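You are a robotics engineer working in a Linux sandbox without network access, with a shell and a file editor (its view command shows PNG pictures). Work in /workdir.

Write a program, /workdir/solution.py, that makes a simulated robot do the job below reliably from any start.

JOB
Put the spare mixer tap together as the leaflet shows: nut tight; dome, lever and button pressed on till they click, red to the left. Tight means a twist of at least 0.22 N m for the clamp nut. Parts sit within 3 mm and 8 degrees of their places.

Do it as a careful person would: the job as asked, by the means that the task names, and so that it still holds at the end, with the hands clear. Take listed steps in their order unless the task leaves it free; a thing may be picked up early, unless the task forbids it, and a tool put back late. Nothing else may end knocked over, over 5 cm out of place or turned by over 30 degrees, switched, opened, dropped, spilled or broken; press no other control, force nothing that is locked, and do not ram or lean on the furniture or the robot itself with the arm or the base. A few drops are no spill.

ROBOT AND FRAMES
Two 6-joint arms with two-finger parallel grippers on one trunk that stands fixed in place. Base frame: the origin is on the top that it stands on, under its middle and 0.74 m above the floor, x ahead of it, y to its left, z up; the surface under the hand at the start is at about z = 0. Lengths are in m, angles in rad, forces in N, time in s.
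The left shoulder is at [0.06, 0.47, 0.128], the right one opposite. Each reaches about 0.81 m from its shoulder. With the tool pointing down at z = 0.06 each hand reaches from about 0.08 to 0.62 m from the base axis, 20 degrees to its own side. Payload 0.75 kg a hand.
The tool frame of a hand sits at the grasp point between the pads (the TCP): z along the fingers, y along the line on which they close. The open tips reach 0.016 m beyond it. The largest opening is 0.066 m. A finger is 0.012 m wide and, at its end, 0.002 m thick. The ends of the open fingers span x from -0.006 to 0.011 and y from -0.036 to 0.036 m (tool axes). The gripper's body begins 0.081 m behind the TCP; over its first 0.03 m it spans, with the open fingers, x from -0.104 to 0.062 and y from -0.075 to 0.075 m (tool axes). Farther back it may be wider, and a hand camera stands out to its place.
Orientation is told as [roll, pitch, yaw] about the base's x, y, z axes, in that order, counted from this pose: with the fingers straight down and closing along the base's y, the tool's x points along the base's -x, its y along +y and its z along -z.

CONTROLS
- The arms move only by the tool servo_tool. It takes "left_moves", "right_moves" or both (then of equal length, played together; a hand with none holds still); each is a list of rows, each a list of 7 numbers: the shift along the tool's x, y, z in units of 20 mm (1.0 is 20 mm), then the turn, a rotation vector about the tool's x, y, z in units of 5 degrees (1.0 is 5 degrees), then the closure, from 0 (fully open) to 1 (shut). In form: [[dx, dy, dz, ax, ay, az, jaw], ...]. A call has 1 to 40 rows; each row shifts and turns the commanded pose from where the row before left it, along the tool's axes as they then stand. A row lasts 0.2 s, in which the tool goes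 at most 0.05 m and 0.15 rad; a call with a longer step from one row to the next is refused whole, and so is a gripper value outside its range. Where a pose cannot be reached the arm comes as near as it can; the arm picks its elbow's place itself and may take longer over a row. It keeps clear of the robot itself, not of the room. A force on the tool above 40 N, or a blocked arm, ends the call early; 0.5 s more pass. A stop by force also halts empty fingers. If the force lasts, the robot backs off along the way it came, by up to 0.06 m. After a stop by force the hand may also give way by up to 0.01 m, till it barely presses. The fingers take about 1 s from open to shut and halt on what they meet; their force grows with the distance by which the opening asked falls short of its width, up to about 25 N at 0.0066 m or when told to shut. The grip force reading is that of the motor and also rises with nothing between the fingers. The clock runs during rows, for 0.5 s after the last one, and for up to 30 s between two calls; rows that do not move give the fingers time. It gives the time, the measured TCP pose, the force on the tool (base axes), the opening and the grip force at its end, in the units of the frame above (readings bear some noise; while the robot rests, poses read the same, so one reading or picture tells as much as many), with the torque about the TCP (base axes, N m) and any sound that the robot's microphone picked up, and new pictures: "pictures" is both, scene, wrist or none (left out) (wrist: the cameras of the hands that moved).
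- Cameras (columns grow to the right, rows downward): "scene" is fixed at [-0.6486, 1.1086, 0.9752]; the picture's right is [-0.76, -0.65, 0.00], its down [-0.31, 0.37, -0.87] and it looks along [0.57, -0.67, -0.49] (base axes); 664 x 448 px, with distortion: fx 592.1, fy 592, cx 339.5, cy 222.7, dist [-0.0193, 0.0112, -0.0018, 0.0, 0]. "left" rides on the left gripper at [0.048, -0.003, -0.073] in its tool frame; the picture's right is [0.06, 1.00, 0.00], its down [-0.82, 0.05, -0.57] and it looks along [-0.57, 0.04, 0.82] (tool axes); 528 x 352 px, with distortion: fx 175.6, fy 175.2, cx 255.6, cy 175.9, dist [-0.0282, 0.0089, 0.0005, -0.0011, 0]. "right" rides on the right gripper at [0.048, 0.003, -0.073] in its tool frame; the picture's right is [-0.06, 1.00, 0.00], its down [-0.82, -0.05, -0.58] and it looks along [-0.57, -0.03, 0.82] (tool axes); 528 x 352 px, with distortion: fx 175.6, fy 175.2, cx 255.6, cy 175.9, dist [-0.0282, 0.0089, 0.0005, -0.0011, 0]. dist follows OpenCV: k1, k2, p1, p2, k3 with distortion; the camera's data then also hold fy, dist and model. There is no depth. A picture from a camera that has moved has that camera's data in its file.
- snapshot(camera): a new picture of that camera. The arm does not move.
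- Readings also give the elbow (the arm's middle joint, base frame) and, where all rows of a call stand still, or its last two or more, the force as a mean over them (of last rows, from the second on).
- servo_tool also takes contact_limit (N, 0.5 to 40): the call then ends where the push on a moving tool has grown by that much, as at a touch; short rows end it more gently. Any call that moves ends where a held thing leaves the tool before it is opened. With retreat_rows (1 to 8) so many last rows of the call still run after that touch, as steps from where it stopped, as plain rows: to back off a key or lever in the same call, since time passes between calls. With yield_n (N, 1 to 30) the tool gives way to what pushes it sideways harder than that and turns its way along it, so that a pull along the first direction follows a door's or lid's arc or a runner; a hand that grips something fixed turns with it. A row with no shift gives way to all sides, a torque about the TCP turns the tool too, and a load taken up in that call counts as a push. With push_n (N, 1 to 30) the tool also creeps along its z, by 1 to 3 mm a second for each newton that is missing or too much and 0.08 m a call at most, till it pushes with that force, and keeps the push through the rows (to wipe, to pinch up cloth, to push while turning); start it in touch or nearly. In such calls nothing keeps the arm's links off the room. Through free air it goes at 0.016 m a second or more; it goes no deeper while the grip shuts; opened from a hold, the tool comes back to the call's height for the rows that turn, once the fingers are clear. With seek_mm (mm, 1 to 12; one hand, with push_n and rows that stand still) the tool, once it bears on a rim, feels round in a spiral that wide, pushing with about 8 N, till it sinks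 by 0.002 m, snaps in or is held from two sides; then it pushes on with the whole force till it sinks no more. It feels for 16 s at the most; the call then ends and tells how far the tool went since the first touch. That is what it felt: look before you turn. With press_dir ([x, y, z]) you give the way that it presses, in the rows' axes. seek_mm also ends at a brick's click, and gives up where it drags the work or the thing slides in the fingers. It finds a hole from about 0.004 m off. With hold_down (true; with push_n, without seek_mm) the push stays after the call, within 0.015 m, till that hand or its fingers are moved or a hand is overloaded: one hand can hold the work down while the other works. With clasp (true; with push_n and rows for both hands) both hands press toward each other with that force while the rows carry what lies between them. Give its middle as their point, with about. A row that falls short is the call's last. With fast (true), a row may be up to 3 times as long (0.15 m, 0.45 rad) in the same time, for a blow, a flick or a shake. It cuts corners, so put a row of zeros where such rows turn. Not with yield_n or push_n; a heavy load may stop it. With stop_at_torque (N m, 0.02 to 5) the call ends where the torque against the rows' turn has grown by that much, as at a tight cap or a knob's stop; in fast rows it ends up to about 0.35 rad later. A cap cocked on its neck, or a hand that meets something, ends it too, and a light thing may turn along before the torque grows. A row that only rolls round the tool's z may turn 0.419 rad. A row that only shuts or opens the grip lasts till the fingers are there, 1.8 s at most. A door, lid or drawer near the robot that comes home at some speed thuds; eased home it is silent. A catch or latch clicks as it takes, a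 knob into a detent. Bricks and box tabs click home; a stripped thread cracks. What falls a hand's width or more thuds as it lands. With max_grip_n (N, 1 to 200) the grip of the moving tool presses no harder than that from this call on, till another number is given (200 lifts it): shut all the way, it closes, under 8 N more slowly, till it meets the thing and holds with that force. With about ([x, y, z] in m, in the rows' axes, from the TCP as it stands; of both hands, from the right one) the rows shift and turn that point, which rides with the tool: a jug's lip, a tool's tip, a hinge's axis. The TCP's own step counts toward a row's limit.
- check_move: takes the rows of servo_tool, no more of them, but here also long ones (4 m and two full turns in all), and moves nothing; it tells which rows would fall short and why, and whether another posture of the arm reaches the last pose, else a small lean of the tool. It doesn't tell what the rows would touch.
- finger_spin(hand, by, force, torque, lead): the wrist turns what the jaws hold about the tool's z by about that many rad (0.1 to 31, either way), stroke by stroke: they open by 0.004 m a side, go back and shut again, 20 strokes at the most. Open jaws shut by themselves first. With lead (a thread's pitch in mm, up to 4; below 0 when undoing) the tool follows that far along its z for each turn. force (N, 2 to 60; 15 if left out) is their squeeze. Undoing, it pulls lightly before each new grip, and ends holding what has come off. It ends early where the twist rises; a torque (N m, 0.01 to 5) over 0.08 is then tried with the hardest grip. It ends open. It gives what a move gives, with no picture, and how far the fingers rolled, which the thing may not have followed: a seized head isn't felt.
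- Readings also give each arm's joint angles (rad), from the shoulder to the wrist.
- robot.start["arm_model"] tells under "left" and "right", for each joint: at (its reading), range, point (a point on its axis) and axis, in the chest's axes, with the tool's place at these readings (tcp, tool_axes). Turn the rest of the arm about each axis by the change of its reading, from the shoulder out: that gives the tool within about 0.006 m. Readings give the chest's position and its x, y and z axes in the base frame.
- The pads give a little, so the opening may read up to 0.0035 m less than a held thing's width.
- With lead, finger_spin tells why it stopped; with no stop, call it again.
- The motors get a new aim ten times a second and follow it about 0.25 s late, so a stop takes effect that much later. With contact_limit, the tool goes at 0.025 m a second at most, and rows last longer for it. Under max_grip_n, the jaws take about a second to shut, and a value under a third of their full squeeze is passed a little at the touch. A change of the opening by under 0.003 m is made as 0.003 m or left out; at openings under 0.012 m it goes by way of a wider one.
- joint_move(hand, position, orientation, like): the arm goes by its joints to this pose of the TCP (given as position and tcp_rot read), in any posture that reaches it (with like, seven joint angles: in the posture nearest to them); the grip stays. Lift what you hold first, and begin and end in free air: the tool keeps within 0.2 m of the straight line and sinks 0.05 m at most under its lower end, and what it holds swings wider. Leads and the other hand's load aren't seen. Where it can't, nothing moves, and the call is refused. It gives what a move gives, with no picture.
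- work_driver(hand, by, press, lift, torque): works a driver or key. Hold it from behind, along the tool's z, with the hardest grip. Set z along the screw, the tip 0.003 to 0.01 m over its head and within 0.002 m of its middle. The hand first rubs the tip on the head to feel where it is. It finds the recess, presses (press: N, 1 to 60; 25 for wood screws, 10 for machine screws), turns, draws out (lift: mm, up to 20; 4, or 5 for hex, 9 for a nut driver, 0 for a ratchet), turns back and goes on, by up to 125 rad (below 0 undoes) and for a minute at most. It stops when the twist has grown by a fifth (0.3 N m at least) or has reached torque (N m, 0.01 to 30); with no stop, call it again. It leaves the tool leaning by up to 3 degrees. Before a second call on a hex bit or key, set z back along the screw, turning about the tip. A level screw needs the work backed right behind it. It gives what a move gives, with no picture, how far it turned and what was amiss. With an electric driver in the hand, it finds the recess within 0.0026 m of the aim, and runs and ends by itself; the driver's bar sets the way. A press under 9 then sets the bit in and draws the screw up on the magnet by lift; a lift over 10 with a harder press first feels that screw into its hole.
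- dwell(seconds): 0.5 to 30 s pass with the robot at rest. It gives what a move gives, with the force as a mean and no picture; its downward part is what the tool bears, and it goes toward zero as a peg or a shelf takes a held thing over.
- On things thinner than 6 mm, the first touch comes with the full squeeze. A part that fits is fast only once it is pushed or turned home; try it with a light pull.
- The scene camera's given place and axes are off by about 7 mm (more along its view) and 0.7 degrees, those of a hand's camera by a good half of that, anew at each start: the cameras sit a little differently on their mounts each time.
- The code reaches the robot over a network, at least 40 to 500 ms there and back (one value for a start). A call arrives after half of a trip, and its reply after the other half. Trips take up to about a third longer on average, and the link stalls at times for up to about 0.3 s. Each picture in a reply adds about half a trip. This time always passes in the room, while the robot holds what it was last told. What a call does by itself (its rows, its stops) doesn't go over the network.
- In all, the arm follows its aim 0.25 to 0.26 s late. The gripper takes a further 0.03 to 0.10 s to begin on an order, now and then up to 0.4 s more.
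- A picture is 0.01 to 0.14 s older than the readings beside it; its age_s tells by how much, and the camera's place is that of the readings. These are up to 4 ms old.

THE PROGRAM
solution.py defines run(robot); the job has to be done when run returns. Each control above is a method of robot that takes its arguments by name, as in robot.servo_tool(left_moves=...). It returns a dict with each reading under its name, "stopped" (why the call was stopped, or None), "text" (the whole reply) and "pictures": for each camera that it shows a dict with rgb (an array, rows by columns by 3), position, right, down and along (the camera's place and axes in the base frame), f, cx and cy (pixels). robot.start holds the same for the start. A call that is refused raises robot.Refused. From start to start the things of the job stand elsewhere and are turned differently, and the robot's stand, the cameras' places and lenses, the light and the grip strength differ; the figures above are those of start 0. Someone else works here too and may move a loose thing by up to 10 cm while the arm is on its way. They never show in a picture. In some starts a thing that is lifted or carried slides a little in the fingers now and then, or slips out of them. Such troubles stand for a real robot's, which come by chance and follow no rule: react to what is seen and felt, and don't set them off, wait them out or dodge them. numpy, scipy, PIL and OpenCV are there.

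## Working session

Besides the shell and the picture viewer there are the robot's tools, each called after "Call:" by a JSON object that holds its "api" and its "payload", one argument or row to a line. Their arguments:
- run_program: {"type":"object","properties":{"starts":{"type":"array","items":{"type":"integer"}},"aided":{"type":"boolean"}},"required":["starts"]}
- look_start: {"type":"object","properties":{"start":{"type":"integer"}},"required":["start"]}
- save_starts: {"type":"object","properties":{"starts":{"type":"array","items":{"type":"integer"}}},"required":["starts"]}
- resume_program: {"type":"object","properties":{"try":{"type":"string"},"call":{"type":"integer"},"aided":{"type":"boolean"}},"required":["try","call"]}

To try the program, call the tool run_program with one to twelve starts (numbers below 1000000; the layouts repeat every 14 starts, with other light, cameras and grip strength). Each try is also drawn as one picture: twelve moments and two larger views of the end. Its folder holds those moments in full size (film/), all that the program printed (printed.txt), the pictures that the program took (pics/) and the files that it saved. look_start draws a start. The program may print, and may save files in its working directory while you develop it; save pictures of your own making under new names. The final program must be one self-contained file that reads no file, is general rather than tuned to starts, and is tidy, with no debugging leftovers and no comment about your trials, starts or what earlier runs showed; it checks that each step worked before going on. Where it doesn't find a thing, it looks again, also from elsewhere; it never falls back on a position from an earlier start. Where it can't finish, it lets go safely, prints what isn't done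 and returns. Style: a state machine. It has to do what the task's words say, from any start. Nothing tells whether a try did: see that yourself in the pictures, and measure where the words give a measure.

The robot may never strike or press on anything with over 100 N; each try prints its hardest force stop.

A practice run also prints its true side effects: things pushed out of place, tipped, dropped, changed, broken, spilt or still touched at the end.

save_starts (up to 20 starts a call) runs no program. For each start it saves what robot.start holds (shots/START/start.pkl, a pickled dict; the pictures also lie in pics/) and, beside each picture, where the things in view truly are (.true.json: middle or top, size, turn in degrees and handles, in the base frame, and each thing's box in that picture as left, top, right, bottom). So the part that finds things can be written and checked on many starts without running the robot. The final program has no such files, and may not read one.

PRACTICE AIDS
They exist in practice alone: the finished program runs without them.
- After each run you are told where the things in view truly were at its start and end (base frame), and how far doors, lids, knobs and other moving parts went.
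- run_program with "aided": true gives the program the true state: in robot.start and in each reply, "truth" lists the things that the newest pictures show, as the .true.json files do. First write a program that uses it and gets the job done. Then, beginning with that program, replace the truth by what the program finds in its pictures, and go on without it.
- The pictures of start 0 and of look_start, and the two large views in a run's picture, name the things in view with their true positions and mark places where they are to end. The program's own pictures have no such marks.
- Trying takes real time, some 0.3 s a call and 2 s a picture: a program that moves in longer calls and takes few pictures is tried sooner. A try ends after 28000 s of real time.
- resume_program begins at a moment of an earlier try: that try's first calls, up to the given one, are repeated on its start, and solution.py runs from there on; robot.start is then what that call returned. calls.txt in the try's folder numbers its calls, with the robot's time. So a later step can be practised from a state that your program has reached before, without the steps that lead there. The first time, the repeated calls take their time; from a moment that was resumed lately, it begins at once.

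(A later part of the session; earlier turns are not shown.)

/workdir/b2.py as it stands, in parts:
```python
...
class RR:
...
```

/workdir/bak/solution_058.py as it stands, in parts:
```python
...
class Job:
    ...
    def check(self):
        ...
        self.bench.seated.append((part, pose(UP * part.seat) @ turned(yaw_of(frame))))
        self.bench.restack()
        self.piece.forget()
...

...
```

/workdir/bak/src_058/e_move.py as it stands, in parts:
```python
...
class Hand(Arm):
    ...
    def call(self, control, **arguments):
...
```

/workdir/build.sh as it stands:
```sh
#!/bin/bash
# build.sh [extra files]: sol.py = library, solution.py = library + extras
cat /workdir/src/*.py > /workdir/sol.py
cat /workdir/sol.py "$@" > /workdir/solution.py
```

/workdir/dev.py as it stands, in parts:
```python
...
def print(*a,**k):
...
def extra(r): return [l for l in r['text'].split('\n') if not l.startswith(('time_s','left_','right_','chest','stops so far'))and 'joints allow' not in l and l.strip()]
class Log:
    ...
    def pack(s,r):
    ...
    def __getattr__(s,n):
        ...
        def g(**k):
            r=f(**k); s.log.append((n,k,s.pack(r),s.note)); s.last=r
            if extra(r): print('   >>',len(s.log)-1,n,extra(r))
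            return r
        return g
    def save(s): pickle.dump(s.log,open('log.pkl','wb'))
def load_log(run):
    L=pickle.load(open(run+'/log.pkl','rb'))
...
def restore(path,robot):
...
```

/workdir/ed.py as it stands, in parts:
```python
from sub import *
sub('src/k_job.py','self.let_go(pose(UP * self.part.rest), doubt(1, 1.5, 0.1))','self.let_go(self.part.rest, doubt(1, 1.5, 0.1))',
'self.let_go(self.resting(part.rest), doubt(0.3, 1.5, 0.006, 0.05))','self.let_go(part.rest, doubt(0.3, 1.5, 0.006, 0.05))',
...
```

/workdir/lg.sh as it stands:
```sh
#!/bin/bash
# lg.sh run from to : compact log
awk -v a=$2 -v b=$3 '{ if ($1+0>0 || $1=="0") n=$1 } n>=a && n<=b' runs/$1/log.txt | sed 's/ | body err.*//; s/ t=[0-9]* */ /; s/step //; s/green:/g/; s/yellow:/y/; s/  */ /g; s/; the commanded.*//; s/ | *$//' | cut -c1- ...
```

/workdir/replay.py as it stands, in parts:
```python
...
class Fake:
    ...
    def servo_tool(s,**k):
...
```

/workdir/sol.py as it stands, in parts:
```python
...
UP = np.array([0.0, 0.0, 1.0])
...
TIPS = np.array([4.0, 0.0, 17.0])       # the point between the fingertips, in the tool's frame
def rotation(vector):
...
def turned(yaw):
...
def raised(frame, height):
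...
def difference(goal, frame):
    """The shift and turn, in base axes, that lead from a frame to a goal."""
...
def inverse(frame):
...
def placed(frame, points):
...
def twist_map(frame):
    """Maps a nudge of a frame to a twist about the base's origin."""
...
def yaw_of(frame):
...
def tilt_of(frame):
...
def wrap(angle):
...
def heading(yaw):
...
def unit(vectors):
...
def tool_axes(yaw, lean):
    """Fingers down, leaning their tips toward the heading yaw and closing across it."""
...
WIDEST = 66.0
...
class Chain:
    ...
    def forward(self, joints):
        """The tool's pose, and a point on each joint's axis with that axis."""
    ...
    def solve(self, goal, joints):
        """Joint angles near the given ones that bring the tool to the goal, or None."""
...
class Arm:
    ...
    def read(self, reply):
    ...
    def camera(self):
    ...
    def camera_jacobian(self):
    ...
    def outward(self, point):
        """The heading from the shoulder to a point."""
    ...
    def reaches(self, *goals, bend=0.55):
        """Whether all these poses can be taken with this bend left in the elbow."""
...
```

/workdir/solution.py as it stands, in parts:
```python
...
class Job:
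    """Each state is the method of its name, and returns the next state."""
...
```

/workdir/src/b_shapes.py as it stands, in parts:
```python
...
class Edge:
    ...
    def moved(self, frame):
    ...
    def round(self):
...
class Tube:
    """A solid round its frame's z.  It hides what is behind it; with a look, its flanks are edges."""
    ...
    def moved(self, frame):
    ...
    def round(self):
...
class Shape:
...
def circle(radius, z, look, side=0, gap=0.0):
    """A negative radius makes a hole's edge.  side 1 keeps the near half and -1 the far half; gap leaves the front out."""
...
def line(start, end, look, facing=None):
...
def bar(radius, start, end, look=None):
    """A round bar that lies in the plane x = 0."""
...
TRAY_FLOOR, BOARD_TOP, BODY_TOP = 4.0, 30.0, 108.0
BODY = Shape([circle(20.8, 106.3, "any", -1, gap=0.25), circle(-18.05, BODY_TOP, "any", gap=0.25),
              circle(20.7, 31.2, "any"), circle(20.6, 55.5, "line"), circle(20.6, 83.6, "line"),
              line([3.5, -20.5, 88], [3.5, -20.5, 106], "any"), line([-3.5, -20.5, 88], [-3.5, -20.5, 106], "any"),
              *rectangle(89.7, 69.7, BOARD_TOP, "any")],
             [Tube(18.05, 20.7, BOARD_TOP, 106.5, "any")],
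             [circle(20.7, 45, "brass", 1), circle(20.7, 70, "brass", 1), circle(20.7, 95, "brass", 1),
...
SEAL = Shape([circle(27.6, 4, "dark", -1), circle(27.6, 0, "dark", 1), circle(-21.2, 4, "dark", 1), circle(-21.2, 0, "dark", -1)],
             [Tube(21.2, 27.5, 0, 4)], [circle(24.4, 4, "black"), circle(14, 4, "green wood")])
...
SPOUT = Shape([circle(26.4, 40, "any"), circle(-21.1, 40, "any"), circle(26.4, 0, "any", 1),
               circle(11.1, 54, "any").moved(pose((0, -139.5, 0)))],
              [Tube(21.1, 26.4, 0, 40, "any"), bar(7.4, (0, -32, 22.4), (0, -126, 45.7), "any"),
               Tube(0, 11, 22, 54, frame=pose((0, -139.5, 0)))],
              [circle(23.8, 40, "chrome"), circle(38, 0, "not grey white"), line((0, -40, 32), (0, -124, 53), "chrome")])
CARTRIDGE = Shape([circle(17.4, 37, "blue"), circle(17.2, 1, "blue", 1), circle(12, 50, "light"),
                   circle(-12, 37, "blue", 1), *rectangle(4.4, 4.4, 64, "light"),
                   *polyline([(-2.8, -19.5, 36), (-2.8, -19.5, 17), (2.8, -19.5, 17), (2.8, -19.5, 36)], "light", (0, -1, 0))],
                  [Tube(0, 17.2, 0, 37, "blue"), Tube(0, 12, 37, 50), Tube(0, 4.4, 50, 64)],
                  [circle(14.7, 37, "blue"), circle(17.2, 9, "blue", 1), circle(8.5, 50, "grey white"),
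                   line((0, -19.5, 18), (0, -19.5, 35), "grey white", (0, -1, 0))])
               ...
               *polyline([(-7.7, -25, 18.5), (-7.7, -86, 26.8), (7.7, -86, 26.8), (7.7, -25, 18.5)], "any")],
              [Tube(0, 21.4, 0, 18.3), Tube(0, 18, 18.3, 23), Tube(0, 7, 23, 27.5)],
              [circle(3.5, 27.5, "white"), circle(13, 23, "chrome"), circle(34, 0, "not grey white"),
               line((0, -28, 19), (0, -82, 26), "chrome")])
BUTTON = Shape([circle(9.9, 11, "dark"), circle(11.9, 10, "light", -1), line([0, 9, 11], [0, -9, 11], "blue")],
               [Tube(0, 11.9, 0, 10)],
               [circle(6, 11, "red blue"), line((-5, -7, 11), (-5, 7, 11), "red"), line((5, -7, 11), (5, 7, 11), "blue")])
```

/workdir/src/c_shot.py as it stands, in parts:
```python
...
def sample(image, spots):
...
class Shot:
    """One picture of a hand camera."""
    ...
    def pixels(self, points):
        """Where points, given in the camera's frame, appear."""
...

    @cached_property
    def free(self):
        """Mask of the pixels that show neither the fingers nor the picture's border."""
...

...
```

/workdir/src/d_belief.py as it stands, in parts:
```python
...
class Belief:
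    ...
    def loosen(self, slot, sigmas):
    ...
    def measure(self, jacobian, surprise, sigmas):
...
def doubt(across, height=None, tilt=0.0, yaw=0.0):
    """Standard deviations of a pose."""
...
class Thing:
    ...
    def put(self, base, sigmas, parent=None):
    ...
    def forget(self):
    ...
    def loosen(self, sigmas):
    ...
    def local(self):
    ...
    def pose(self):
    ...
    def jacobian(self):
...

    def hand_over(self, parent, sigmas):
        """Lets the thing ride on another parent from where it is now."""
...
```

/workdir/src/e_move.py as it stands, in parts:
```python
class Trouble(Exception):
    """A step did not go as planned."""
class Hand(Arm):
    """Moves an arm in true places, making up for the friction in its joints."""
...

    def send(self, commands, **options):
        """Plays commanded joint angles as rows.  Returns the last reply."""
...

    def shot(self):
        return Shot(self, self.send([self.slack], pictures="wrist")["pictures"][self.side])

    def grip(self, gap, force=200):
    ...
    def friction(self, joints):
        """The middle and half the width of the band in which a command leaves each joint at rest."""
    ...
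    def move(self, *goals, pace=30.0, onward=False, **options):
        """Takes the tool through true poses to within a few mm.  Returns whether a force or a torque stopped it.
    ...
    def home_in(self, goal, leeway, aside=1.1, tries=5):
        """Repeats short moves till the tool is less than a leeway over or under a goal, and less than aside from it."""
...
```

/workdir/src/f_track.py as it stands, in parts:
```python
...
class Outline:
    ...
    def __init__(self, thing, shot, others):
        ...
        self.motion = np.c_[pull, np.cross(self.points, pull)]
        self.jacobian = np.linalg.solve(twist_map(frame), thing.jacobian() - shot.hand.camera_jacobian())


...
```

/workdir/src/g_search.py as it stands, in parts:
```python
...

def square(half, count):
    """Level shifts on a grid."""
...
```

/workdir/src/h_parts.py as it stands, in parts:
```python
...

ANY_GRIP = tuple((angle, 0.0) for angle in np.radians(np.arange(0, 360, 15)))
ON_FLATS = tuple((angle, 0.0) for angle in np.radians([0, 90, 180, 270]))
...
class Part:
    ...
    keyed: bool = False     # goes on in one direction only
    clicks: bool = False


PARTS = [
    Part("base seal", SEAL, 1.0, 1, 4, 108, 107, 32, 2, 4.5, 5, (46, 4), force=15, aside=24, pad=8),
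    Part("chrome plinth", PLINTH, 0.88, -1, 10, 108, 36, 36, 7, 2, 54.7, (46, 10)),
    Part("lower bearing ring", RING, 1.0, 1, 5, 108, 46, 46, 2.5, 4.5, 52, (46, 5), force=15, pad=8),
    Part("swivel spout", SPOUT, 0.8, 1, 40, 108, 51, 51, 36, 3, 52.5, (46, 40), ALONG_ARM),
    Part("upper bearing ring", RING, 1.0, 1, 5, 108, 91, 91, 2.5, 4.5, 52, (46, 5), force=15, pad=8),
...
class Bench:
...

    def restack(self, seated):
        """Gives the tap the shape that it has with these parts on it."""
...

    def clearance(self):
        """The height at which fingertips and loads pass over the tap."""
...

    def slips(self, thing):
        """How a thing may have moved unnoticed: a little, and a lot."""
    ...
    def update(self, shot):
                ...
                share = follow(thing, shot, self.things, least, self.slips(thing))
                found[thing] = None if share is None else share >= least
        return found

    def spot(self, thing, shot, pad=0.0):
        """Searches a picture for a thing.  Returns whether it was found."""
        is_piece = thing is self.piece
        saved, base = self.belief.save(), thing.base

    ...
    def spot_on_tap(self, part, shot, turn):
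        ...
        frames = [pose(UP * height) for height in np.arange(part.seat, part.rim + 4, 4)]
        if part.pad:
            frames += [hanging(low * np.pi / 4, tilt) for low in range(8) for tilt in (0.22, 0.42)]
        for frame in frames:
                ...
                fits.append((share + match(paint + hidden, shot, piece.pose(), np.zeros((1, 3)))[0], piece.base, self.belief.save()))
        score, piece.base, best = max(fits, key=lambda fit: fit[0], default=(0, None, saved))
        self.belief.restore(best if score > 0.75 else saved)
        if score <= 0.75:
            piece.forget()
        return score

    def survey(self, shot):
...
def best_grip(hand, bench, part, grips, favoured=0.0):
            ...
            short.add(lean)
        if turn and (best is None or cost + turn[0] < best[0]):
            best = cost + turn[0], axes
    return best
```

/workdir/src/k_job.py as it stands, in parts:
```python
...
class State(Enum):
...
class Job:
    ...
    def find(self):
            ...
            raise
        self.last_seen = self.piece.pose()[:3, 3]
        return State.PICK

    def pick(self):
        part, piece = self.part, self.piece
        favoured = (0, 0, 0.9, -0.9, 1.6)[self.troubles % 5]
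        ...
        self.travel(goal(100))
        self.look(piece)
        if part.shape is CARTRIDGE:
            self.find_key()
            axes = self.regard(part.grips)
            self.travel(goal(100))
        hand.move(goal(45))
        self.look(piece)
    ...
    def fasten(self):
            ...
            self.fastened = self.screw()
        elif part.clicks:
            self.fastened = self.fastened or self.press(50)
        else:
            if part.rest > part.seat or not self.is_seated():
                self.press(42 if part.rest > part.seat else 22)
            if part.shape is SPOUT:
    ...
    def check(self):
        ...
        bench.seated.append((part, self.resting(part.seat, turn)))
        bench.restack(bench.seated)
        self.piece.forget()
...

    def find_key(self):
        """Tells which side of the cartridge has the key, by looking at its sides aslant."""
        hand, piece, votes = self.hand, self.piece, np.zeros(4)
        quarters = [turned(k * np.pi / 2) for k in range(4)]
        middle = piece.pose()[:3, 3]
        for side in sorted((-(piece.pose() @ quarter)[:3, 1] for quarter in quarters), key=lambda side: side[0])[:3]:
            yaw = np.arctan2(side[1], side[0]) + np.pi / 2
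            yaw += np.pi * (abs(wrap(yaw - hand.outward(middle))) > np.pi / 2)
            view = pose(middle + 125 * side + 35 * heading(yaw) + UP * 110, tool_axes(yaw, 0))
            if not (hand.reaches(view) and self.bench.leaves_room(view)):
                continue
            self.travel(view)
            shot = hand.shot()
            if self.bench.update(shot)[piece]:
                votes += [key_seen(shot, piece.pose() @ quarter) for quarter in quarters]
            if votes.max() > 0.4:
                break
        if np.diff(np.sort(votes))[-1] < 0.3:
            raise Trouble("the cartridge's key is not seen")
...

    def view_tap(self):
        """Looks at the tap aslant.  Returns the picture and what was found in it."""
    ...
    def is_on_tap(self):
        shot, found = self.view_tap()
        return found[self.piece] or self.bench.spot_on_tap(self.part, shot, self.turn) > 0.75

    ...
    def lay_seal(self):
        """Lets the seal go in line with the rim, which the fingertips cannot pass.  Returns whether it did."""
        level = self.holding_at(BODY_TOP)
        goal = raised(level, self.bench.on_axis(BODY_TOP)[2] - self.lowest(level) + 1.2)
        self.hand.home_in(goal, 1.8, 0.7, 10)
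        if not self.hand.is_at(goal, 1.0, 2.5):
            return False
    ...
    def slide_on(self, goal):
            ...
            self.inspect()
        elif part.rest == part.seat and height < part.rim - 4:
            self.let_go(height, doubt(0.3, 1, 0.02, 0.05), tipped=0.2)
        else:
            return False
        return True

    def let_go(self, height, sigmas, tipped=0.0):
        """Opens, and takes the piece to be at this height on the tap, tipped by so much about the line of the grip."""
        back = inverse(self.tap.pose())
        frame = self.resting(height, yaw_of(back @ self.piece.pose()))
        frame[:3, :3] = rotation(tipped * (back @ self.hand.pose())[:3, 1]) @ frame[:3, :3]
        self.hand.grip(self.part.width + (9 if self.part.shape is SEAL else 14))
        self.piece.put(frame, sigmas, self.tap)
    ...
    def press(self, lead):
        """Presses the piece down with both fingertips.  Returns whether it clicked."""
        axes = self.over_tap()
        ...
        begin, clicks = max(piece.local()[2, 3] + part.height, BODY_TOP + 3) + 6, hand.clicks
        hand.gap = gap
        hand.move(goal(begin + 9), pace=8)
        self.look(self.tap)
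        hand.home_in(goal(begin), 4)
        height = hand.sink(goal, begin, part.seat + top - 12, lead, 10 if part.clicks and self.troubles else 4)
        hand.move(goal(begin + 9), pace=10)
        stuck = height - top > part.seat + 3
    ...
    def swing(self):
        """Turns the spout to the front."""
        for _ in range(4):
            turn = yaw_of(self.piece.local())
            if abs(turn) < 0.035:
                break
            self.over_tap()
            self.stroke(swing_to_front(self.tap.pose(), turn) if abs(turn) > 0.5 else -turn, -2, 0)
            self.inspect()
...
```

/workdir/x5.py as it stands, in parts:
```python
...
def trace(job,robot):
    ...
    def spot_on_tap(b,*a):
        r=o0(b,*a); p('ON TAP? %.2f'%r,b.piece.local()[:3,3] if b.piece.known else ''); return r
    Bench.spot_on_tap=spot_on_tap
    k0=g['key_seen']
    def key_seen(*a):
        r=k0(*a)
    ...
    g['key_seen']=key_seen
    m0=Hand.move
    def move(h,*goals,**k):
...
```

View /workdir/v/a.png

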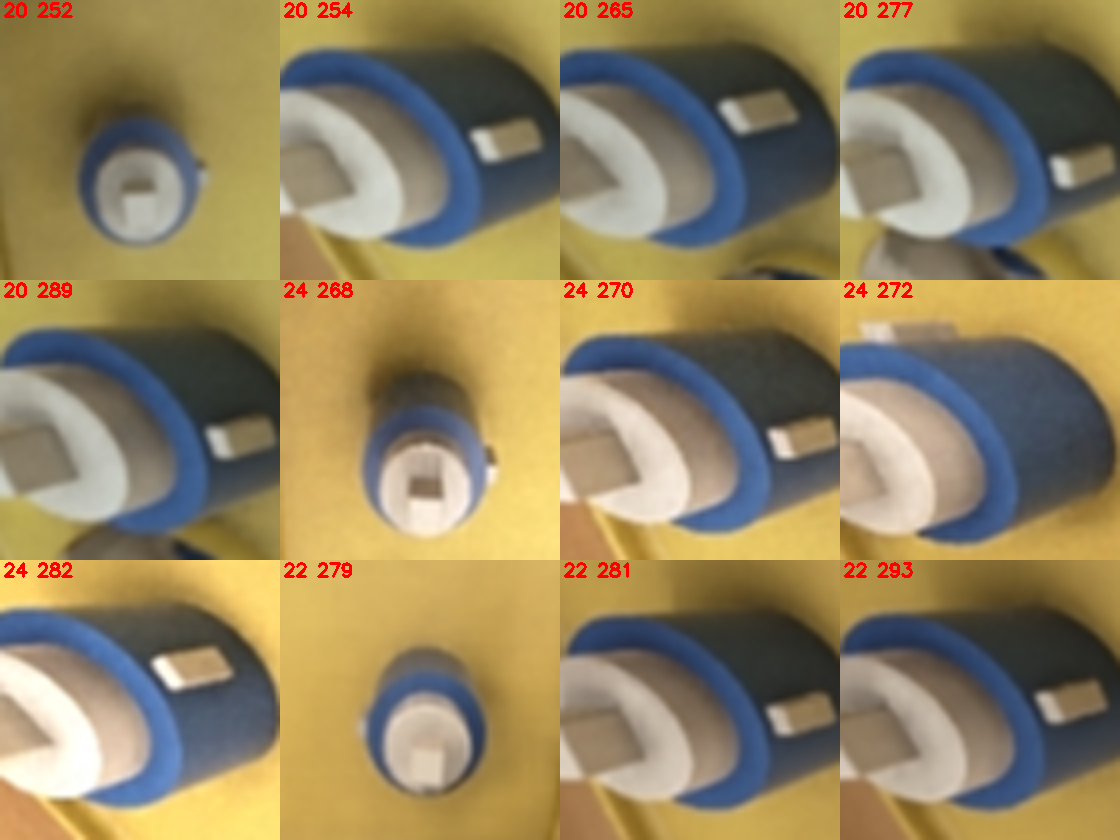

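```bash
cd /workdir && cat sub.py && cat > ed1.py <<'EOF'
from sub import *
# shapes
sub('src/b_shapes.py','''[Tube(0, 21.4, 0, 18.3), Tube(0, 18, 18.3, 23), Tube(0, 7, 23, 27.5)],''','''[Tube(0, 21.4, 0, 18.3), Tube(0, 18, 18.3, 23), Tube(0, 7, 23, 27.5), bar(6.5, (0, -25, 13.5), (0, -84, 21.5))],''')
sub('src/b_shapes.py','''BUTTON = Shape([circle(9.9, 11, "dark"), circle(11.9, 10, "light", -1), line([0, 9, 11], [0, -9, 11], "blue")],
               [Tube(0, 11.9, 0, 10)],''','''BUTTON = Shape([circle(10.3, 11, "dark"), circle(11.9, 9, "light", -1), circle(12.1, 0, "any", 1),
                line([0, 9, 11], [0, -9, 11], "blue")],
               [Tube(0, 11.9, 0, 9)],''')
# search
s=open('src/g_search.py').read()
a,b=s.index('def key_seen'),s.index('def square')
s=s[:a]+'''def key_turn(shot, frame):
    """The turn that brings a cartridge's key to the light strip on its flank; None if this side shows none."""
    eye = placed(inverse(frame), shot.hand.camera()[:3, 3])
    angles = np.arctan2(eye[1], eye[0]) + np.radians(np.arange(-56, 57, 2))
    key, flank = (np.log(10 + shot.colours(frame, [[radius * heading(angle) + UP * z for z in heights] for angle in angles])[0].mean(1))
                  for radius, heights in ((19.3, range(20, 33, 2)), (17.2, range(4, 12, 2))))
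    contrast = np.convolve(key - flank, np.ones(7) / 7, "valid")
    return angles[3 + contrast.argmax()] + np.pi / 2 if contrast.max() > 0.45 else None


def button_turn(shot, frame):
    """The turn that brings a button's halves to the red and the blue in a picture; None if they are not clear."""
    angles = np.linspace(0, 2 * np.pi, 90, endpoint=False)
    red, _, blue = shot.colours(frame, [[radius * heading(angle) + UP * 11 for radius in (5, 6, 7, 8)] for angle in angles])
    toward_blue = np.mean(np.tanh(5 * np.log((blue + 10) / (red + 10)) + 0.5).mean(1) * np.exp(1j * angles))
    return np.angle(toward_blue) if abs(toward_blue) > 0.52 else None


'''+s[b:]
open('src/g_search.py','w').write(s)
sub('src/c_shot.py','''    @cached_property
    def free(self):''','''    def colours(self, frame, points):
        """Red, green and blue at a table of points that are given in some frame."""
        return np.moveaxis(sample(self.image, self.pixels(placed(inverse(self.hand.camera()) @ frame, points))), -1, 0)

    @cached_property
    def free(self):''')
# moves
s=open('src/e_move.py').read()
a,b=s.index('    def send('),s.index('    def shot(')
s=s[:a]+'''    def rows(self, frames):
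        """The rows that lead the commanded pose from frame to frame, as an argument of a call."""
        steps = [difference(end, start).reshape(2, 3) @ start[:3, :3] for start, end in zip(frames, frames[1:])]
        return {self.side + "_moves": [np.r_[shift / 20, np.degrees(turn) / 5, 1 - self.gap / WIDEST].tolist() for shift, turn in steps]}

    def send(self, commands, **options):
        """Plays commanded joint angles as rows.  Returns the last reply."""
        frames = [self.command]
        for command in commands:
            last = frames[-1]
            shift, turn = difference(self.chain.forward(command)[0], last).reshape(2, 3)
            count = int(max(np.linalg.norm(shift) / 45, np.linalg.norm(turn) / 0.14)) + 1
            frames += [pose(last[:3, 3] + share * shift, rotation(share * turn) @ last[:3, :3]) for share in np.arange(1, count + 1) / count]
        for first in range(0, len(frames) - 1, 40):
            reply = self.robot.servo_tool(**self.rows(frames[first:first + 41]), **options)
            self.read(reply)
            self.command = frames[first:first + 41][-1]
            self.clicks += "snap" in str(reply.get("heard"))
            resting = self.joints + self.friction(self.joints)[0]
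            if "now the measured" in reply["text"]:
                self.command, self.slack = self.reading, resting
            elif "out of reach" in reply["text"]:
                if np.linalg.norm(difference(self.command, self.chain.forward(resting)[0])[:3]) > 6:
                    self.command, self.slack = self.chain.forward(resting)[0], resting
                raise Trouble(f"the {self.side} arm cannot go there")
            if reply["stopped"]:
                break
        return reply

    def clears_body(self, *goals):
        """Whether the arm would keep off the robot's own body on its way through these poses."""
        stops = [self.joints] + [joints for joints in map(self.posture, goals) if joints is not None]
        way = [self.chain.forward(joints)[0] for start, end in zip(stops, stops[1:]) for joints in np.linspace(start, end, 5)[1:]]
        return "robot's body" not in self.robot.check_move(**self.rows([self.command] + way))["text"]

'''+s[b:]
open('src/e_move.py','w').write(s)
# parts
s=open('src/h_parts.py').read()
s=s.replace('Part("base seal", SEAL, 1.0, 1, 4, 108, 107, 32, 2, 4.5, 5,','Part("base seal", SEAL, 1.0, 1, 4, 108, 107, 32, 2, 3.2, 5,')
s=s.replace('''    clicks: bool = False

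''','''    clicks: bool = False

    @property
    def approach(self):
        """The opening with which the fingers go round it."""
        return min(self.width + 15, WIDEST)

''',1)
a,b=s.index('    def restack('),s.index('    def clearance(')
s=s[:a]+'''    def restack(self):
        """Gives the tap the shape that it has with the seated parts on it.  Thin ones blur into the stack."""
        shapes = [(part.shape if part.height > 20 or number > len(self.seated) - 3 else replace(part.shape, edges=[])).moved(frame)
                  for number, (part, frame) in enumerate(self.seated)]
        self.tap.shape = replace(sum(shapes, BODY), paints=[BODY.paints[-1], shapes[-1].paints[0]])
        self.tap.score = 0.5

'''+s[b:]
s=s.replace('''    def slips(self, thing):''','''    def straddles(self, tool, gap):
        """Whether fingertips with this gap in this pose meet the rim of a tray or the edge of the board."""
        tips = placed(tool, [(x, y, 17) for x in (-6, 11) for y in np.linspace(-gap / 2 - 7, gap / 2 + 7, 9)])
        return np.ptp(self.floor(tips)) > 0 and tips[:, 2].min() < BOARD_TOP + 4

    def slips(self, thing):''')
s=s.replace('''                found[thing] = None if share is None else share >= least
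        return found
''','''                found[thing] = None if share is None else share >= least
        turn = button_turn(shot, self.piece.pose()) if self.piece.shape is BUTTON and found[self.piece] else None
        if turn is not None:
            self.piece.loosen(doubt(0, 0, 0, abs(turn)))
            self.belief.measure(self.piece.seen_from(shot)[5:], [turn], [0.025])
        return found
''')
s=s.replace('''        score, piece.base, best = max(fits, key=lambda fit: fit[0], default=(0, None, saved))
        self.belief.restore(best if score > 0.75 else saved)
        if score <= 0.75:
            piece.forget()
        return score
''','''        score, piece.base, best = max(fits, key=lambda fit: fit[0], default=(0, None, saved))
        self.belief.restore(best if score > 0.75 else saved)
        if score <= 0.75:
            piece.forget()
        return piece.known
''')
s=s.replace('''        if turn and (best is None or cost + turn[0] < best[0]):
            best = cost + turn[0], axes
''','''        if turn is None:
            continue
        cost += turn[0] + bench.straddles(tool, part.approach)
        margins = (raised(tool, -8) @ turned(roll) for roll in (-0.1, 0.1))
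        if (best is None or cost < best[0]) and hand.clears_body(raised(tool, 150), *margins):
            best = cost, axes
''')
open('src/h_parts.py','w').write(s)
sub('src/d_belief.py','''    def hand_over(''','''    def seen_from(self, shot):
        """As jacobian, but for a nudge of the thing against the camera of a picture."""
        return np.linalg.solve(twist_map(self.pose()), self.jacobian() - shot.hand.camera_jacobian())

    def hand_over(''')
sub('src/f_track.py','np.linalg.solve(twist_map(frame), thing.jacobian() - shot.hand.camera_jacobian())','thing.seen_from(shot)')
sub('src/g_search.py','np.linalg.solve(twist_map(frame), thing.jacobian() - shot.hand.camera_jacobian())','thing.seen_from(shot)')
# job
s=open('src/k_job.py').read()
s=s.replace('''        self.last_seen = self.piece.pose()[:3, 3]
        return State.PICK
''','''        self.last_seen = self.piece.pose()[:3, 3]
        if self.part.shape is CARTRIDGE:
            self.find_key()
        return State.PICK
''')
s=s.replace('''        if part.shape is CARTRIDGE:
            self.find_key()
            axes = self.regard(part.grips)
            self.travel(goal(100))
        hand.move(goal(45))''','''        hand.move(goal(45))''')
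s=s.replace('''        self.look(piece)
        hand.move(goal(4), pace=4, onward=True)''','''        self.look(piece)
        hand.gap = part.approach
        hand.move(goal(4), pace=4, onward=True)''')
s=s.replace("bench.restack(bench.seated)","bench.restack()")
a,b=s.index('    def find_key('),s.index('    def view_tap(')
s=s[:a]+'''    def find_key(self):
        """Tells where the cartridge has its key, by looking at its flank from side after side."""
        hand, piece = self.hand, self.piece
        for side in np.radians([180, 90, 270, 0, 135, 225, 45, 315]):
            middle, yaw = piece.pose()[:3, 3], side + np.pi / 2
            yaw += np.pi * (abs(wrap(yaw - hand.outward(middle))) > np.pi / 2)
            view = pose(middle + 125 * heading(side) + 35 * heading(yaw) + UP * 110, tool_axes(yaw, 0))
            if hand.reaches(view) and self.bench.leaves_room(view) and hand.clears_body(view):
                self.travel(view)
                shot = hand.shot()
                turn = key_turn(shot, piece.pose()) if self.bench.update(shot)[piece] else None
                if turn is not None:
                    piece.put(piece.pose() @ turned(turn), doubt(2, 0.3, 0.003, 0.05))
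                    self.bench.update(shot)
                    return
        raise Trouble("the cartridge's key is not seen")

'''+s[b:]
s=s.replace("self.bench.spot_on_tap(self.part, shot, self.turn) > 0.75","self.bench.spot_on_tap(self.part, shot, self.turn)")
s=s.replace('''        elif part.clicks:
            self.fastened = self.fastened or self.press(50)
''','''        elif part.clicks:
            if part.shape is BUTTON and not self.fastened:
                self.swing()
            self.fastened = self.fastened or self.press(50)
''')
s=s.replace('''        """Turns the spout to the front."""''','''        """Turns the spout or the button till it faces the front."""''')
s=s.replace('''            if abs(turn) < 0.035:
                break
            self.over_tap()
            self.stroke(swing_to_front(self.tap.pose(), turn) if abs(turn) > 0.5 else -turn, -2, 0)''','''            if abs(turn) < 0.045:
                break
            self.over_tap()
            if self.part.shape is SPOUT:
                self.stroke(swing_to_front(self.tap.pose(), turn) if abs(turn) > 0.5 else -turn, -2, 0)
            else:
                self.stroke(-turn, 1, 0)''')
s=s.replace('''        level = self.holding_at(BODY_TOP)
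        goal = raised(level, self.bench.on_axis(BODY_TOP)[2] - self.lowest(level) + 1.2)
''','''        level = self.holding_at(BODY_TOP)
        toward_fingers = unit((placed(level, TIPS) - self.bench.on_axis(BODY_TOP)) * [1, 1, 0])
        goal = pose(0.8 * toward_fingers + UP * (self.bench.on_axis(BODY_TOP)[2] - self.lowest(level) + 2.7)) @ level
''')
s=s.replace('''        hand.gap = gap
        hand.move(goal(begin + 9), pace=8)
        self.look(self.tap)
        hand.home_in(goal(begin), 4)
        height = hand.sink(goal, begin, part.seat + top - 12, lead, 10 if part.clicks and self.troubles else 4)
''','''        caught = gap == RIM_GAP and tilt_of(piece.local()) > 0.2 and piece.local()[2, 3] > BODY_TOP - 15
        hand.gap = gap - 7 * caught
        hand.move(goal(begin + 9), pace=8)
        self.look(self.tap)
        hand.home_in(goal(begin), 4)
        height = begin
        if caught:
            height = hand.sink(goal, begin, BODY_TOP - 6, 8)
            hand.grip(gap)
        height = hand.sink(goal, height, part.seat + top - 12, lead, 10 if part.clicks and self.troubles else 4)
''')
s=s.replace('''        """Presses the piece down with both fingertips.  Returns whether it clicked."""''','''        """Presses the piece down with both fingertips; a ring that has caught on the rim is first pressed level.

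        Returns whether it clicked."""''')
s=s.replace('''        elif part.rest == part.seat and height < part.rim - 4:
            self.let_go(height, doubt(0.3, 1, 0.02, 0.05), tipped=0.2)
''','''        elif part.rest == part.seat and height < part.rim - 4:
            self.let_go(height, doubt(0.3, 1, 0.02, 0.05))
            self.piece.forget()
            self.inspect()
''')
s=s.replace('''    def let_go(self, height, sigmas, tipped=0.0):
        """Opens, and takes the piece to be at this height on the tap, tipped by so much about the line of the grip."""
        back = inverse(self.tap.pose())
        frame = self.resting(height, yaw_of(back @ self.piece.pose()))
        frame[:3, :3] = rotation(tipped * (back @ self.hand.pose())[:3, 1]) @ frame[:3, :3]
''','''    def let_go(self, height, sigmas):
        """Opens, and takes the piece to be at this height on the tap."""
        frame = self.resting(height, yaw_of(inverse(self.tap.pose()) @ self.piece.pose()))
''')
open('src/k_job.py','w').write(s)
s=open('src/h_parts.py').read()
s=s.replace("(46, ","(RIM_GAP, ").replace('''ANY_GRIP = ''','''RIM_GAP = 46        # the opening with which the fingertips pass just outside the tap's body
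ANY_GRIP = ''',1).replace("        if part.pad:\n            frames +=","        if part.press[0] == RIM_GAP and part.height <= 10:\n            frames +=")
open('src/h_parts.py','w').write(s)
s=open('x5.py').read()
a,b=s.index("    k0=g['key_seen']"),s.index("    m0=Hand.move")
s=s[:a]+'''    for name in ('key_turn','button_turn'):
        def wrapped(*a,f=g[name],name=name):
            r=f(*a); p('   ',name,None if r is None else '%.0f'%np.degrees(wrap(r))); return r
        g[name]=wrapped
'''+s[b:]
s=s.replace("p('ON TAP? %.2f'%r,b.piece.local()[:3,3] if b.piece.known else '')","p('ON TAP?',r,(b.piece.local()[:3,3],round(np.degrees(tilt_of(b.piece.local())))) if b.piece.known else '')")
open('x5.py','w').write(s)
sub('dev.py',"            r=f(**k); s.log.append((n,k,s.pack(r),s.note)); s.last=r\n            if extra(r):","            r=f(**k); s.log.append((n,k,s.pack(r),s.note))\n            if n=='check_move':\n                if 'body' in r['text']: print('   >>',len(s.log)-1,'check: body')\n                return r\n            s.last=r\n            if extra(r):")
EOF
python3 ed1.py && ./build.sh dev.py x5.py && grep -n "RIM_GAP" src/*.py | cut -c1-150
cat > t15.py <<'EOF'
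from b2 import *
for d in sorted(glob.glob('runs/060_start*')):
    lines=open(d+'/log.txt').read().split('\n'); L=None; out=[]
    for i,l in enumerate(lines):
        m=re.match(r'(\d+) t=\d+ == cartridge PICK$',l)
        if not m: continue
        L=L or load_log(d); job=restore(f'{d}/ck_{int(m.group(1)):03d}.pkl',RR()); h=job.hands[1]
        for j,k in enumerate(lines[i+1:]):
            if '==' in k: break
            if ' key ' in k:
                r=L[int(k.split()[0])][2]; h.read(r); s=Shot(h,r['pictures'][h.side]); f=job.bench.update(s)[job.piece]
                t=key_turn(s,job.piece.pose()); u=[t for t in r['truth'] if t['name']=='tap cartridge'][0]
                out.append((f,None if t is None else round(np.degrees(wrap(yaw_of(job.piece.pose())+t-np.radians(u['yaw']))))))
    o2=[]
    for i,l in enumerate(lines):
        m=re.match(r'(\d+) t=\d+ == index button (SET|CHECK)$',l)
        if not m: continue
        L=L or load_log(d); job=restore(f'{d}/ck_{int(m.group(1)):03d}.pkl',RR()); h=job.hand; job.piece.shape=BUTTON
        for k in lines[i+1:]:
            if '==' in k: break
            if ' look ' in k:
                r=L[int(k.split()[0])][2]; h.read(r); s=Shot(h,r['pictures'][h.side]); f=job.bench.update(s)[job.piece]
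                u=[t for t in r['truth'] if t['name']=='index button'][0]
                o2.append((button_turn(s,job.piece.pose()) is not None,round(np.degrees(wrap(yaw_of(job.piece.pose())-np.radians(u['yaw']))))))
    print(d[-2:],out,o2)
EOF
python3 t15.py
```

```text
def sub(p,*pairs):
    s=open(p).read()
    for a,b in zip(pairs[::2],pairs[1::2]):
        assert s.count(a)==1,(p,a,s.count(a)); s=s.replace(a,b)
    open(p,'w').write(s)
def between(p,a,b,new):
    s=open(p).read(); assert s.count(a)==1,(a,s.count(a)); i=s.index(a); j=s.index(b,i+1) if b else len(s); open(p,'w').write(s[:i]+new+s[j:])
src/h_parts.py:3:RIM_GAP = 46        # the opening with which the fingertips pass just outside the tap's body
src/h_parts.py:38:    Part("base seal", SEAL, 1.0, 1, 4, 108, 107, 32, 2, 3.2, 5, (RIM_GAP, 4), force=15, aside=24, pad=8),
src/h_parts.py:39:    Part("chrome plinth", PLINTH, 0.88, -1, 10, 108, 36, 36, 7, 2, 54.7, (RIM_GAP, 10)),
src/h_parts.py:40:    Part("lower bearing ring", RING, 1.0, 1, 5, 108, 46, 46, 2.5, 4.5, 52, (RIM_GAP, 5), force=15, pad=8),
src/h_parts.py:41:    Part("swivel spout", SPOUT, 0.8, 1, 40, 108, 51, 51, 36, 3, 52.5, (RIM_GAP, 40), ALONG_ARM),
src/h_parts.py:42:    Part("upper bearing ring", RING, 1.0, 1, 5, 108, 91, 91, 2.5, 4.5, 52, (RIM_GAP, 5), force=15, pad=8),
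src/h_parts.py:162:        if part.press[0] == RIM_GAP and part.height <= 10:
src/k_job.py:463:        caught = gap == RIM_GAP and tilt_of(piece.local()) > 0.2 and piece.local()[2, 3] > BODY_TOP - 15
14 [(np.True_, 0)] []
15 [] []
16 [(np.True_, 0)] [(True, 1), (True, 1), (True, 0), (False, 0), (True, 0)]
18 [(np.True_, 1)] []
19 [(np.True_, 2)] [(True, 1), (True, 1), (True, 1), (False, 8), (True, 0)]Traceback (most recent call last):
  File "/workdir/t15.py", line 11, in <module>
    r=L[int(k.split()[0])][2]; h.read(r); s=Shot(h,r['pictures'][h.side]); f=job.bench.update(s)[job.piece]
        ~~~^^^^^^^^^^^^^^
ValueError: invalid literal for int() with base 10: 'cartridge,'
```

```bash
cd /workdir && sed -i "s/if ' key ' in k:/if ' key ' in k and k[0].isdigit():/; s/            if '==' in k: break\n            if ' look/XX/" t15.py && python3 - <<'EOF'
s=open('/workdir/t15.py').read()
s=s.replace("""            if '==' in k: break
            if ' look ' in k:""","""            if '==' in k or ' grip ' in k: break
            if ' look ' in k:""").replace("out.append((f,","out.append((bool(f),")
open('/workdir/t15.py','w').write(s)
EOF
python3 t15.py
```

```text
14 [(True, 0)] []
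15 [] []
16 [(True, 0)] [(True, 1), (True, 1), (True, 0), (True, 0)]
18 [(True, 1)] []
19 [(True, 2)] [(True, 1), (True, 1), (True, 1), (True, 0)]
20 [(True, 0), (True, -1), (True, None), (True, None), (True, 0), (True, None), (True, None), (True, 0)] [(True, 0), (True, 1), (True, 1), (True, 0), (True, 0), (True, 0), (True, 0)]
21 [(True, 1)] [(True, 0), (True, 0), (True, 1), (True, 1)]
22 [(True, 2), (True, None), (True, 139), (True, 2)] [(True, 0), (True, 0), (True, 0), (True, 0)]
23 [] []
24 [(True, -1), (True, None), (True, None), (True, 0), (True, None), (True, None), (True, 1)] [(True, 0), (True, 0), (True, 0), (True, 0), (True, 0), (True, 1), (True, 0)]
25 [(True, -1)] []
27 [] []
```

```bash
cd /workdir && cat > t16.py <<'EOF'
from b2 import *
ims=[]
for d in sorted(glob.glob('runs/060_start*')):
    lines=open(d+'/log.txt').read().split('\n'); L=None; out=[]
    for i,l in enumerate(lines):
        m=re.match(r'(\d+) t=\d+ == cartridge PICK$',l)
        if not m: continue
        L=L or load_log(d); job=restore(f'{d}/ck_{int(m.group(1)):03d}.pkl',RR()); h=job.hands[1]
        for j,k in enumerate(lines[i+1:]):
            if '==' in k: break
            if ' key ' in k and k[0].isdigit():
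                r=L[int(k.split()[0])][2]; h.read(r); shot=Shot(h,r['pictures'][h.side]); f=job.bench.update(shot)[job.piece]; frame=job.piece.pose()
                eye = placed(inverse(frame), shot.hand.camera()[:3, 3])
                angles = np.arctan2(eye[1], eye[0]) + np.radians(np.arange(-56, 57, 2))
                key, flank = (np.log(10 + shot.colours(frame, [[radius * heading(angle) + UP * z for z in heights] for angle in angles])[0].mean(1))
                  for radius, heights in ((19.3, range(20, 33, 2)), (17.2, range(4, 12, 2))))
                c = np.convolve(key - flank, np.ones(7) / 7, "valid")
                out.append('%.2f@%d'%(c.max(),c.argmax()*2-50))
    print(d[-2:],out)
EOF
python3 t16.py
```

```text
14 ['0.94@-12']
15 []
16 ['0.95@-4']
18 ['0.93@-4']
19 ['0.93@-6']
20 ['0.93@-6', '0.91@8', '0.37@50', '0.38@-50', '0.85@-22', '0.34@-50', '0.39@50', '0.89@-14']
21 ['0.90@-20']
22 ['0.97@-12', '0.23@-50', '0.47@50', '1.00@-6']
23 []
24 ['0.93@-14', '0.31@-50', '0.42@50', '0.95@12', '0.42@50', '0.29@-50', '0.95@6']
25 ['0.98@-8']
27 []
```

```bash
cd /workdir && python3 - <<'EOF'
from sub import *
sub('src/g_search.py','np.arange(-56, 57, 2)','np.arange(-44, 45, 2)','contrast.max() > 0.45','contrast.max() > 0.6')
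EOF
cat > res.sh <<'EOF'
#!/bin/bash
# res.sh run call "stop expression in job"
printf "RESUME='/workdir/runs/%s/ck_%03d.pkl'\nSTOP=lambda job: %s\n" "$1" "$2" "${3:-False}" > /workdir/r.py
/workdir/build.sh /workdir/dev.py /workdir/x5.py /workdir/r.py
EOF
chmod +x res.sh; ./lg.sh 060_start23 36 60 170; ./res.sh 060_start23 40 "job.part is not PARTS[0] or job.state is State.FIND"
```

```text
36 z110.5 e[0.3 -0.0 1.4] lead 2.1 op 4.7 F[-7 -3] lean 2 roll 3 
37 grip (14,) -> 13.799999999999999
40 look l g1.0 y0.9 body:0.75 seal:0.85 ON [ 0.3 0.7 104.1] y32.2 t23.1 | seal err [ 0.7 5.1 15.1] y89 true z89 tilt23
40 == base seal FASTEN
42 look l y0.92 body:0.86 seal:0.84 ON [ 0.8 0.3 103.5] y32.2 t23.4 | seal err [ 1.1 4.4 14.5] y90 true z89 tilt23
44 look l y0.91 body:0.78 seal:0.88 ON [ 0.7 0.2 103.5] y32.2 t23.5 | seal err [ 0.9 4.3 14.6] y90 true z89 tilt23
45 z115.9 e[1.6 -1.4 -1.1] lead -2.0 op 46.0 F[19 4] lean 5 roll 0 
46 z116.0 e[-1.0 0.2 -1.0] lead -3.1 op 46.0 F[-1 -3] lean 5 roll 0 
47 z119.0 e[-0.1 0.2 6.0] lead 2.9 op 46.0 F[-22 -8] lean 5 roll 0 
48 z114.5 e[0.1 0.0 -0.5] lead 2.4 op 46.0 F[2 -0] lean 5 roll 0 
49 z99.4 e[1.1 0.9 -3.1] lead -0.6 op 46.0 F[13 2] lean 5 roll -0 
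50 z83.8 e[-0.1 0.3 -3.7] lead -4.2 op 46.0 F[24 3] lean 5 roll 0 
51 z76.9 e[0.8 0.6 5.1] lead 0.9 op 46.0 F[19 4] lean 5 roll 0 
52 z68.9 e[-2.0 0.6 -4.0] lead -3.2 op 46.0 F[-11 -6] lean 5 roll -0 
53 z62.8 e[1.1 -0.0 5.9] lead 2.8 op 46.0 F[-17 -4] lean 6 roll -0 
54 z58.2 e[-0.0 -0.3 -0.6] lead 2.1 op 46.0 F[-8 -3] lean 5 roll 0 
55 z46.8 e[-0.0 -0.8 0.6] lead 2.8 op 46.0 F[-12 -2] lean 5 roll -0 
56 z38.6 e[1.5 -0.2 3.8] lead 6.7 op 46.0 F[14 5] lean 6 roll 0 
57 z38.4 e[1.3 -0.1 3.8] lead 10.5 op 46.0 F[18 8] lean 6 roll -0 
58 z38.5 e[0.9 -0.1 4.0] lead 14.5 op 46.0 F[-5 4] lean 5 roll -0 
59 z38.2 e[0.8 0.1 3.7] lead 18.3 op 45.8 F[-4 6] lean 5 roll 0 
60 z38.1 e[0.7 0.1 3.9] lead 22.1 op 46.0 F[-1 10] lean 5 roll 0 
```

Call:
{"api": "resume_program", "payload": {
  "try": "060_start23",
  "call": 40,
  "aided": true
}}

```text
start 23: the program ran to its end; ended at 127 s after 28 calls; force stops 1, the hardest at 40 N; side effects: none; picture: runs/062_start23/film.png
truly, at the start (base frame, m): tap body middle [0.345, -0.017, 0.054], turned -28.0 degrees; base seal middle [0.232, 0.184, 0.014], turned -94.0 degrees; chrome plinth middle [0.24, -0.233, 0.009], turned -85.0 degrees; bearing ring middle [0.32, 0.178, 0.015], turned -94.0 degrees; swivel spout middle [0.359, 0.264, 0.033], turned -94.0 degrees; bearing ring middle [0.408, 0.172, 0.015], turned -94.0 degrees; tap cartridge middle [0.421, -0.306, 0.036], turned -85.0 degrees; clamp nut middle [0.328, -0.226, 0.012], turned -85.0 degrees; chrome dome middle [0.415, -0.219, 0.015], turned -85.0 degrees; tap lever middle [0.287, -0.318, 0.018], turned -85.0 degrees; index button middle [0.259, 0.38, 0.006], turned 65.0 degrees; green tray middle [0.323, 0.222, 0.013], turned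 -94.0 degrees; yellow tray middle [0.331, -0.27, 0.006], turned -85.0 degrees; tap leaflet middle [0.607, -0.028, 0.133], turned -92.0 degrees
truly, at the end (base frame, m): tap body middle [0.345, -0.017, 0.054], turned -28.0 degrees; base seal middle [0.346, -0.017, 0.034], turned -88.0 degrees; chrome plinth middle [0.24, -0.233, 0.009], turned -85.0 degrees; bearing ring middle [0.32, 0.178, 0.015], turned -94.0 degrees; swivel spout middle [0.359, 0.264, 0.033], turned -94.0 degrees; bearing ring middle [0.408, 0.172, 0.015], turned -94.0 degrees; tap cartridge middle [0.421, -0.306, 0.036], turned -85.0 degrees; clamp nut middle [0.328, -0.226, 0.012], turned -85.0 degrees; chrome dome middle [0.415, -0.219, 0.015], turned -85.0 degrees; tap lever middle [0.287, -0.318, 0.018], turned -85.0 degrees; green tray middle [0.323, 0.222, 0.013], turned -94.0 degrees; yellow tray middle [0.331, -0.27, 0.006], turned -85.0 degrees; tap leaflet middle [0.607, -0.028, 0.133], turned -92.0 degrees; yellow tea towel middle [0.288, -0.587, 0.028], its own corners [[0.285, -0.63, 0.001], [0.256, -0.708, 0.001], [0.338, -0.592, 0.001], [0.334, -0.453, 0.001]], 19% lying open
```

```bash
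cd /workdir && ./lg.sh 062_start23 0 200 170; ./res.sh 060_start27 41 "job.part is not PARTS[0] or job.state is State.FIND"
```

```text
40 == base seal FASTEN
42 look l y0.88 body:0.86 seal:0.9 ON [ 0.8 0.3 103.5] y32.2 t23.3 | seal err [ 1.1 4.4 14.5] y90 true z89 tilt23
44 look l y0.93 body:0.77 seal:0.88 ON [ 0.8 0.2 103.5] y32.2 t23.4 | seal err [ 1.1 4.3 14.5] y90 true z89 tilt23
45 z115.9 e[1.2 -0.7 -1.1] lead -1.3 op 39.0 F[25 9] lean 5 roll 0 
46 z114.2 e[0.3 0.1 -2.8] lead -4.0 op 39.0 F[30 8] lean 5 roll -0 
47 z114.0 e[-1.2 0.7 1.0] lead -3.1 op 39.0 F[-16 -8] lean 5 roll 0 
48 z113.0 e[0.5 1.7 11.0] lead 7.9 op 39.0 F[3 6] lean 6 roll -0 
49 z113.0 e[0.4 1.0 4.0] lead 11.9 op 39.0 F[-28 -7] lean 5 roll -0 
50 grip (46,) -> 45.8
51 z112.2 e[1.2 2.2 3.2] lead 14.9 op 45.5 F[21 18] lean 6 roll -0 
52 z111.9 e[0.8 1.2 3.7] lead 18.5 op 45.5 F[-6 5] lean 6 roll 0 
53 z111.8 e[1.0 0.6 3.9] lead 22.4 op 45.5 F[7 13] lean 5 roll 0 
54 z111.3 e[1.2 -0.7 3.6] lead 26.0 op 45.5 F[25 22] lean 6 roll 0 
55 z99.4 e[-2.0 -2.7 -8.0] lead 17.8 op 46.3 F[5 8] lean 4 roll -0 
56 z92.1 e[-1.7 -2.6 4.7] lead 22.6 op 46.3 F[4 14] lean 5 roll 0 
57 z78.5 e[-1.2 -2.6 -9.6] lead 13.0 op 46.0 F[-26 -2] lean 4 roll 0 
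58 z77.2 e[2.4 -1.9 10.8] lead 24.1 op 46.0 F[8 14] lean 6 roll -0 
59 z68.3 e[1.6 -2.2 -5.0] lead 19.1 op 46.0 F[5 8] lean 5 roll 0 
60 z59.2 e[1.6 -2.1 2.9] lead 22.1 op 46.0 F[25 15] lean 6 roll 0 
61 z52.3 e[-1.5 -0.3 -3.0] lead 19.0 op 46.0 F[16 11] lean 4 roll 0 
62 z38.7 e[-1.1 -0.1 -1.5] lead 17.4 op 46.0 F[16 12] lean 4 roll 0 
63 z36.0 e[-1.0 0.2 9.3] lead 26.7 op 46.0 F[-11 15] lean 5 roll -0 
 >> 24 servo_tool ['stopped in row 4 (left hand): the force on the tool passed its limit at 40 N (the readings are from after the stop)
64 z36.2 e[-1.0 0.2 4.2] lead 7.2 op 46.0 F[5 2] lean 5 roll -0 
65 == base seal CHECK
68 look l g1.0 y0.9 body:0.8 seal:1.0 ON [ 0.2 0.3 32.8] y32.2 t0.0 | seal err [1.3 5.7 0.8] y93 true z32 tilt0
68 == END waiting 9
```

Call:
{"api": "resume_program", "payload": {
  "try": "060_start27",
  "call": 41,
  "aided": true
}}

```text
start 27: the program ran to its end; ended at 142 s after 28 calls; force stops 1, the hardest at 40 N; side effects: none; picture: runs/063_start27/film.png
truly, at the start (base frame, m): tap body middle [0.368, -0.023, 0.054], turned 148.0 degrees; base seal middle [0.258, 0.187, 0.014], turned -91.0 degrees; chrome plinth middle [0.244, -0.215, 0.009], turned -87.0 degrees; bearing ring middle [0.346, 0.186, 0.015], turned -91.0 degrees; swivel spout middle [0.379, 0.273, 0.033], turned -91.0 degrees; bearing ring middle [0.434, 0.184, 0.015], turned -91.0 degrees; tap cartridge middle [0.424, -0.293, 0.036], turned -87.0 degrees; clamp nut middle [0.332, -0.21, 0.012], turned -87.0 degrees; chrome dome middle [0.42, -0.205, 0.015], turned -87.0 degrees; tap lever middle [0.29, -0.3, 0.018], turned -87.0 degrees; index button middle [0.285, 0.348, 0.006], turned -179.0 degrees; yellow tray middle [0.335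, -0.254, 0.006], turned -87.0 degrees; green tray middle [0.346, 0.23, 0.013], turned -91.0 degrees; tap leaflet middle [0.602, -0.079, 0.133], turned -90.0 degrees
truly, at the end (base frame, m): tap body middle [0.368, -0.023, 0.054], turned 148.0 degrees; base seal middle [0.368, -0.023, 0.034], turned -87.0 degrees; chrome plinth middle [0.244, -0.215, 0.009], turned -87.0 degrees; bearing ring middle [0.346, 0.186, 0.015], turned -91.0 degrees; swivel spout middle [0.38, 0.274, 0.033], turned -91.0 degrees; bearing ring middle [0.434, 0.185, 0.015], turned -91.0 degrees; tap cartridge middle [0.424, -0.293, 0.036], turned -87.0 degrees; clamp nut middle [0.332, -0.21, 0.012], turned -87.0 degrees; chrome dome middle [0.42, -0.205, 0.015], turned -87.0 degrees; tap lever middle [0.29, -0.3, 0.018], turned -87.0 degrees; index button middle [0.285, 0.348, 0.006], turned -179.0 degrees; yellow tray middle [0.335, -0.254, 0.006], turned -87.0 degrees; green tray middle [0.346, 0.23, 0.013], turned -91.0 degrees; tap leaflet middle [0.602, -0.079, 0.133], turned -90.0 degrees
```

```bash
cd /workdir && ./lg.sh 063_start27 44 58 120; ./res.sh 060_start22 663; cat >> solution.py <<'EOF'
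_f=Job.fasten
def fasten(j):
    j.bench.restack(); j.inspect(); return _f(j)
Job.fasten=fasten
EOF
```

```text
44 look r g1.0 y1.0 body:0.87 seal:0.87 ON [ -0.1 2.4 103.4] y-145.2 t28.1 | seal err [-9.7 -0.4 18.5] y83 true z85 tilt
46 look r g0.92 y1.0 body:0.79 seal:0.85 ON [ -0.1 2.4 103.5] y-145.2 t28.3 | seal err [-10. -0.3 18.6] y83 true z85 til
47 z118.9 e[-0.5 0.3 1.8] lead -2.5 op 38.9 F[20 5] lean 0 roll 86 
48 z112.2 e[-0.7 -0.9 -0.9] lead -3.5 op 38.9 F[4 -1] lean 0 roll 85 
49 z109.6 e[1.1 -0.8 7.5] lead 4.1 op 38.9 F[-1 -0] lean 1 roll 85 
50 z109.8 e[0.8 -0.5 4.2] lead 8.4 op 39.2 F[-11 -1] lean 1 roll 85 
51 grip (46,) -> 46.199999999999996
52 z107.9 e[0.9 -0.6 2.1] lead 10.6 op 45.9 F[10 9] lean 0 roll 86 
53 z105.9 e[0.5 -0.4 2.0] lead 12.6 op 46.5 F[-6 0] lean 0 roll 85 
54 z105.8 e[-0.8 0.1 3.9] lead 16.5 op 46.5 F[-19 -1] lean 0 roll 85 
55 z103.6 e[0.2 0.0 1.8] lead 18.4 op 45.9 F[8 15] lean 0 roll 86 
56 z99.2 e[0.3 -0.2 7.6] lead 26.0 op 45.9 F[7 18] lean 1 roll 86 
57 z93.0 e[1.0 -0.1 -2.2] lead 23.8 op 45.9 F[12 20] lean 0 roll 85 
58 z89.1 e[0.1 -0.1 8.1] lead 31.9 op 45.9 F[-12 15] lean 1 roll 85 
```

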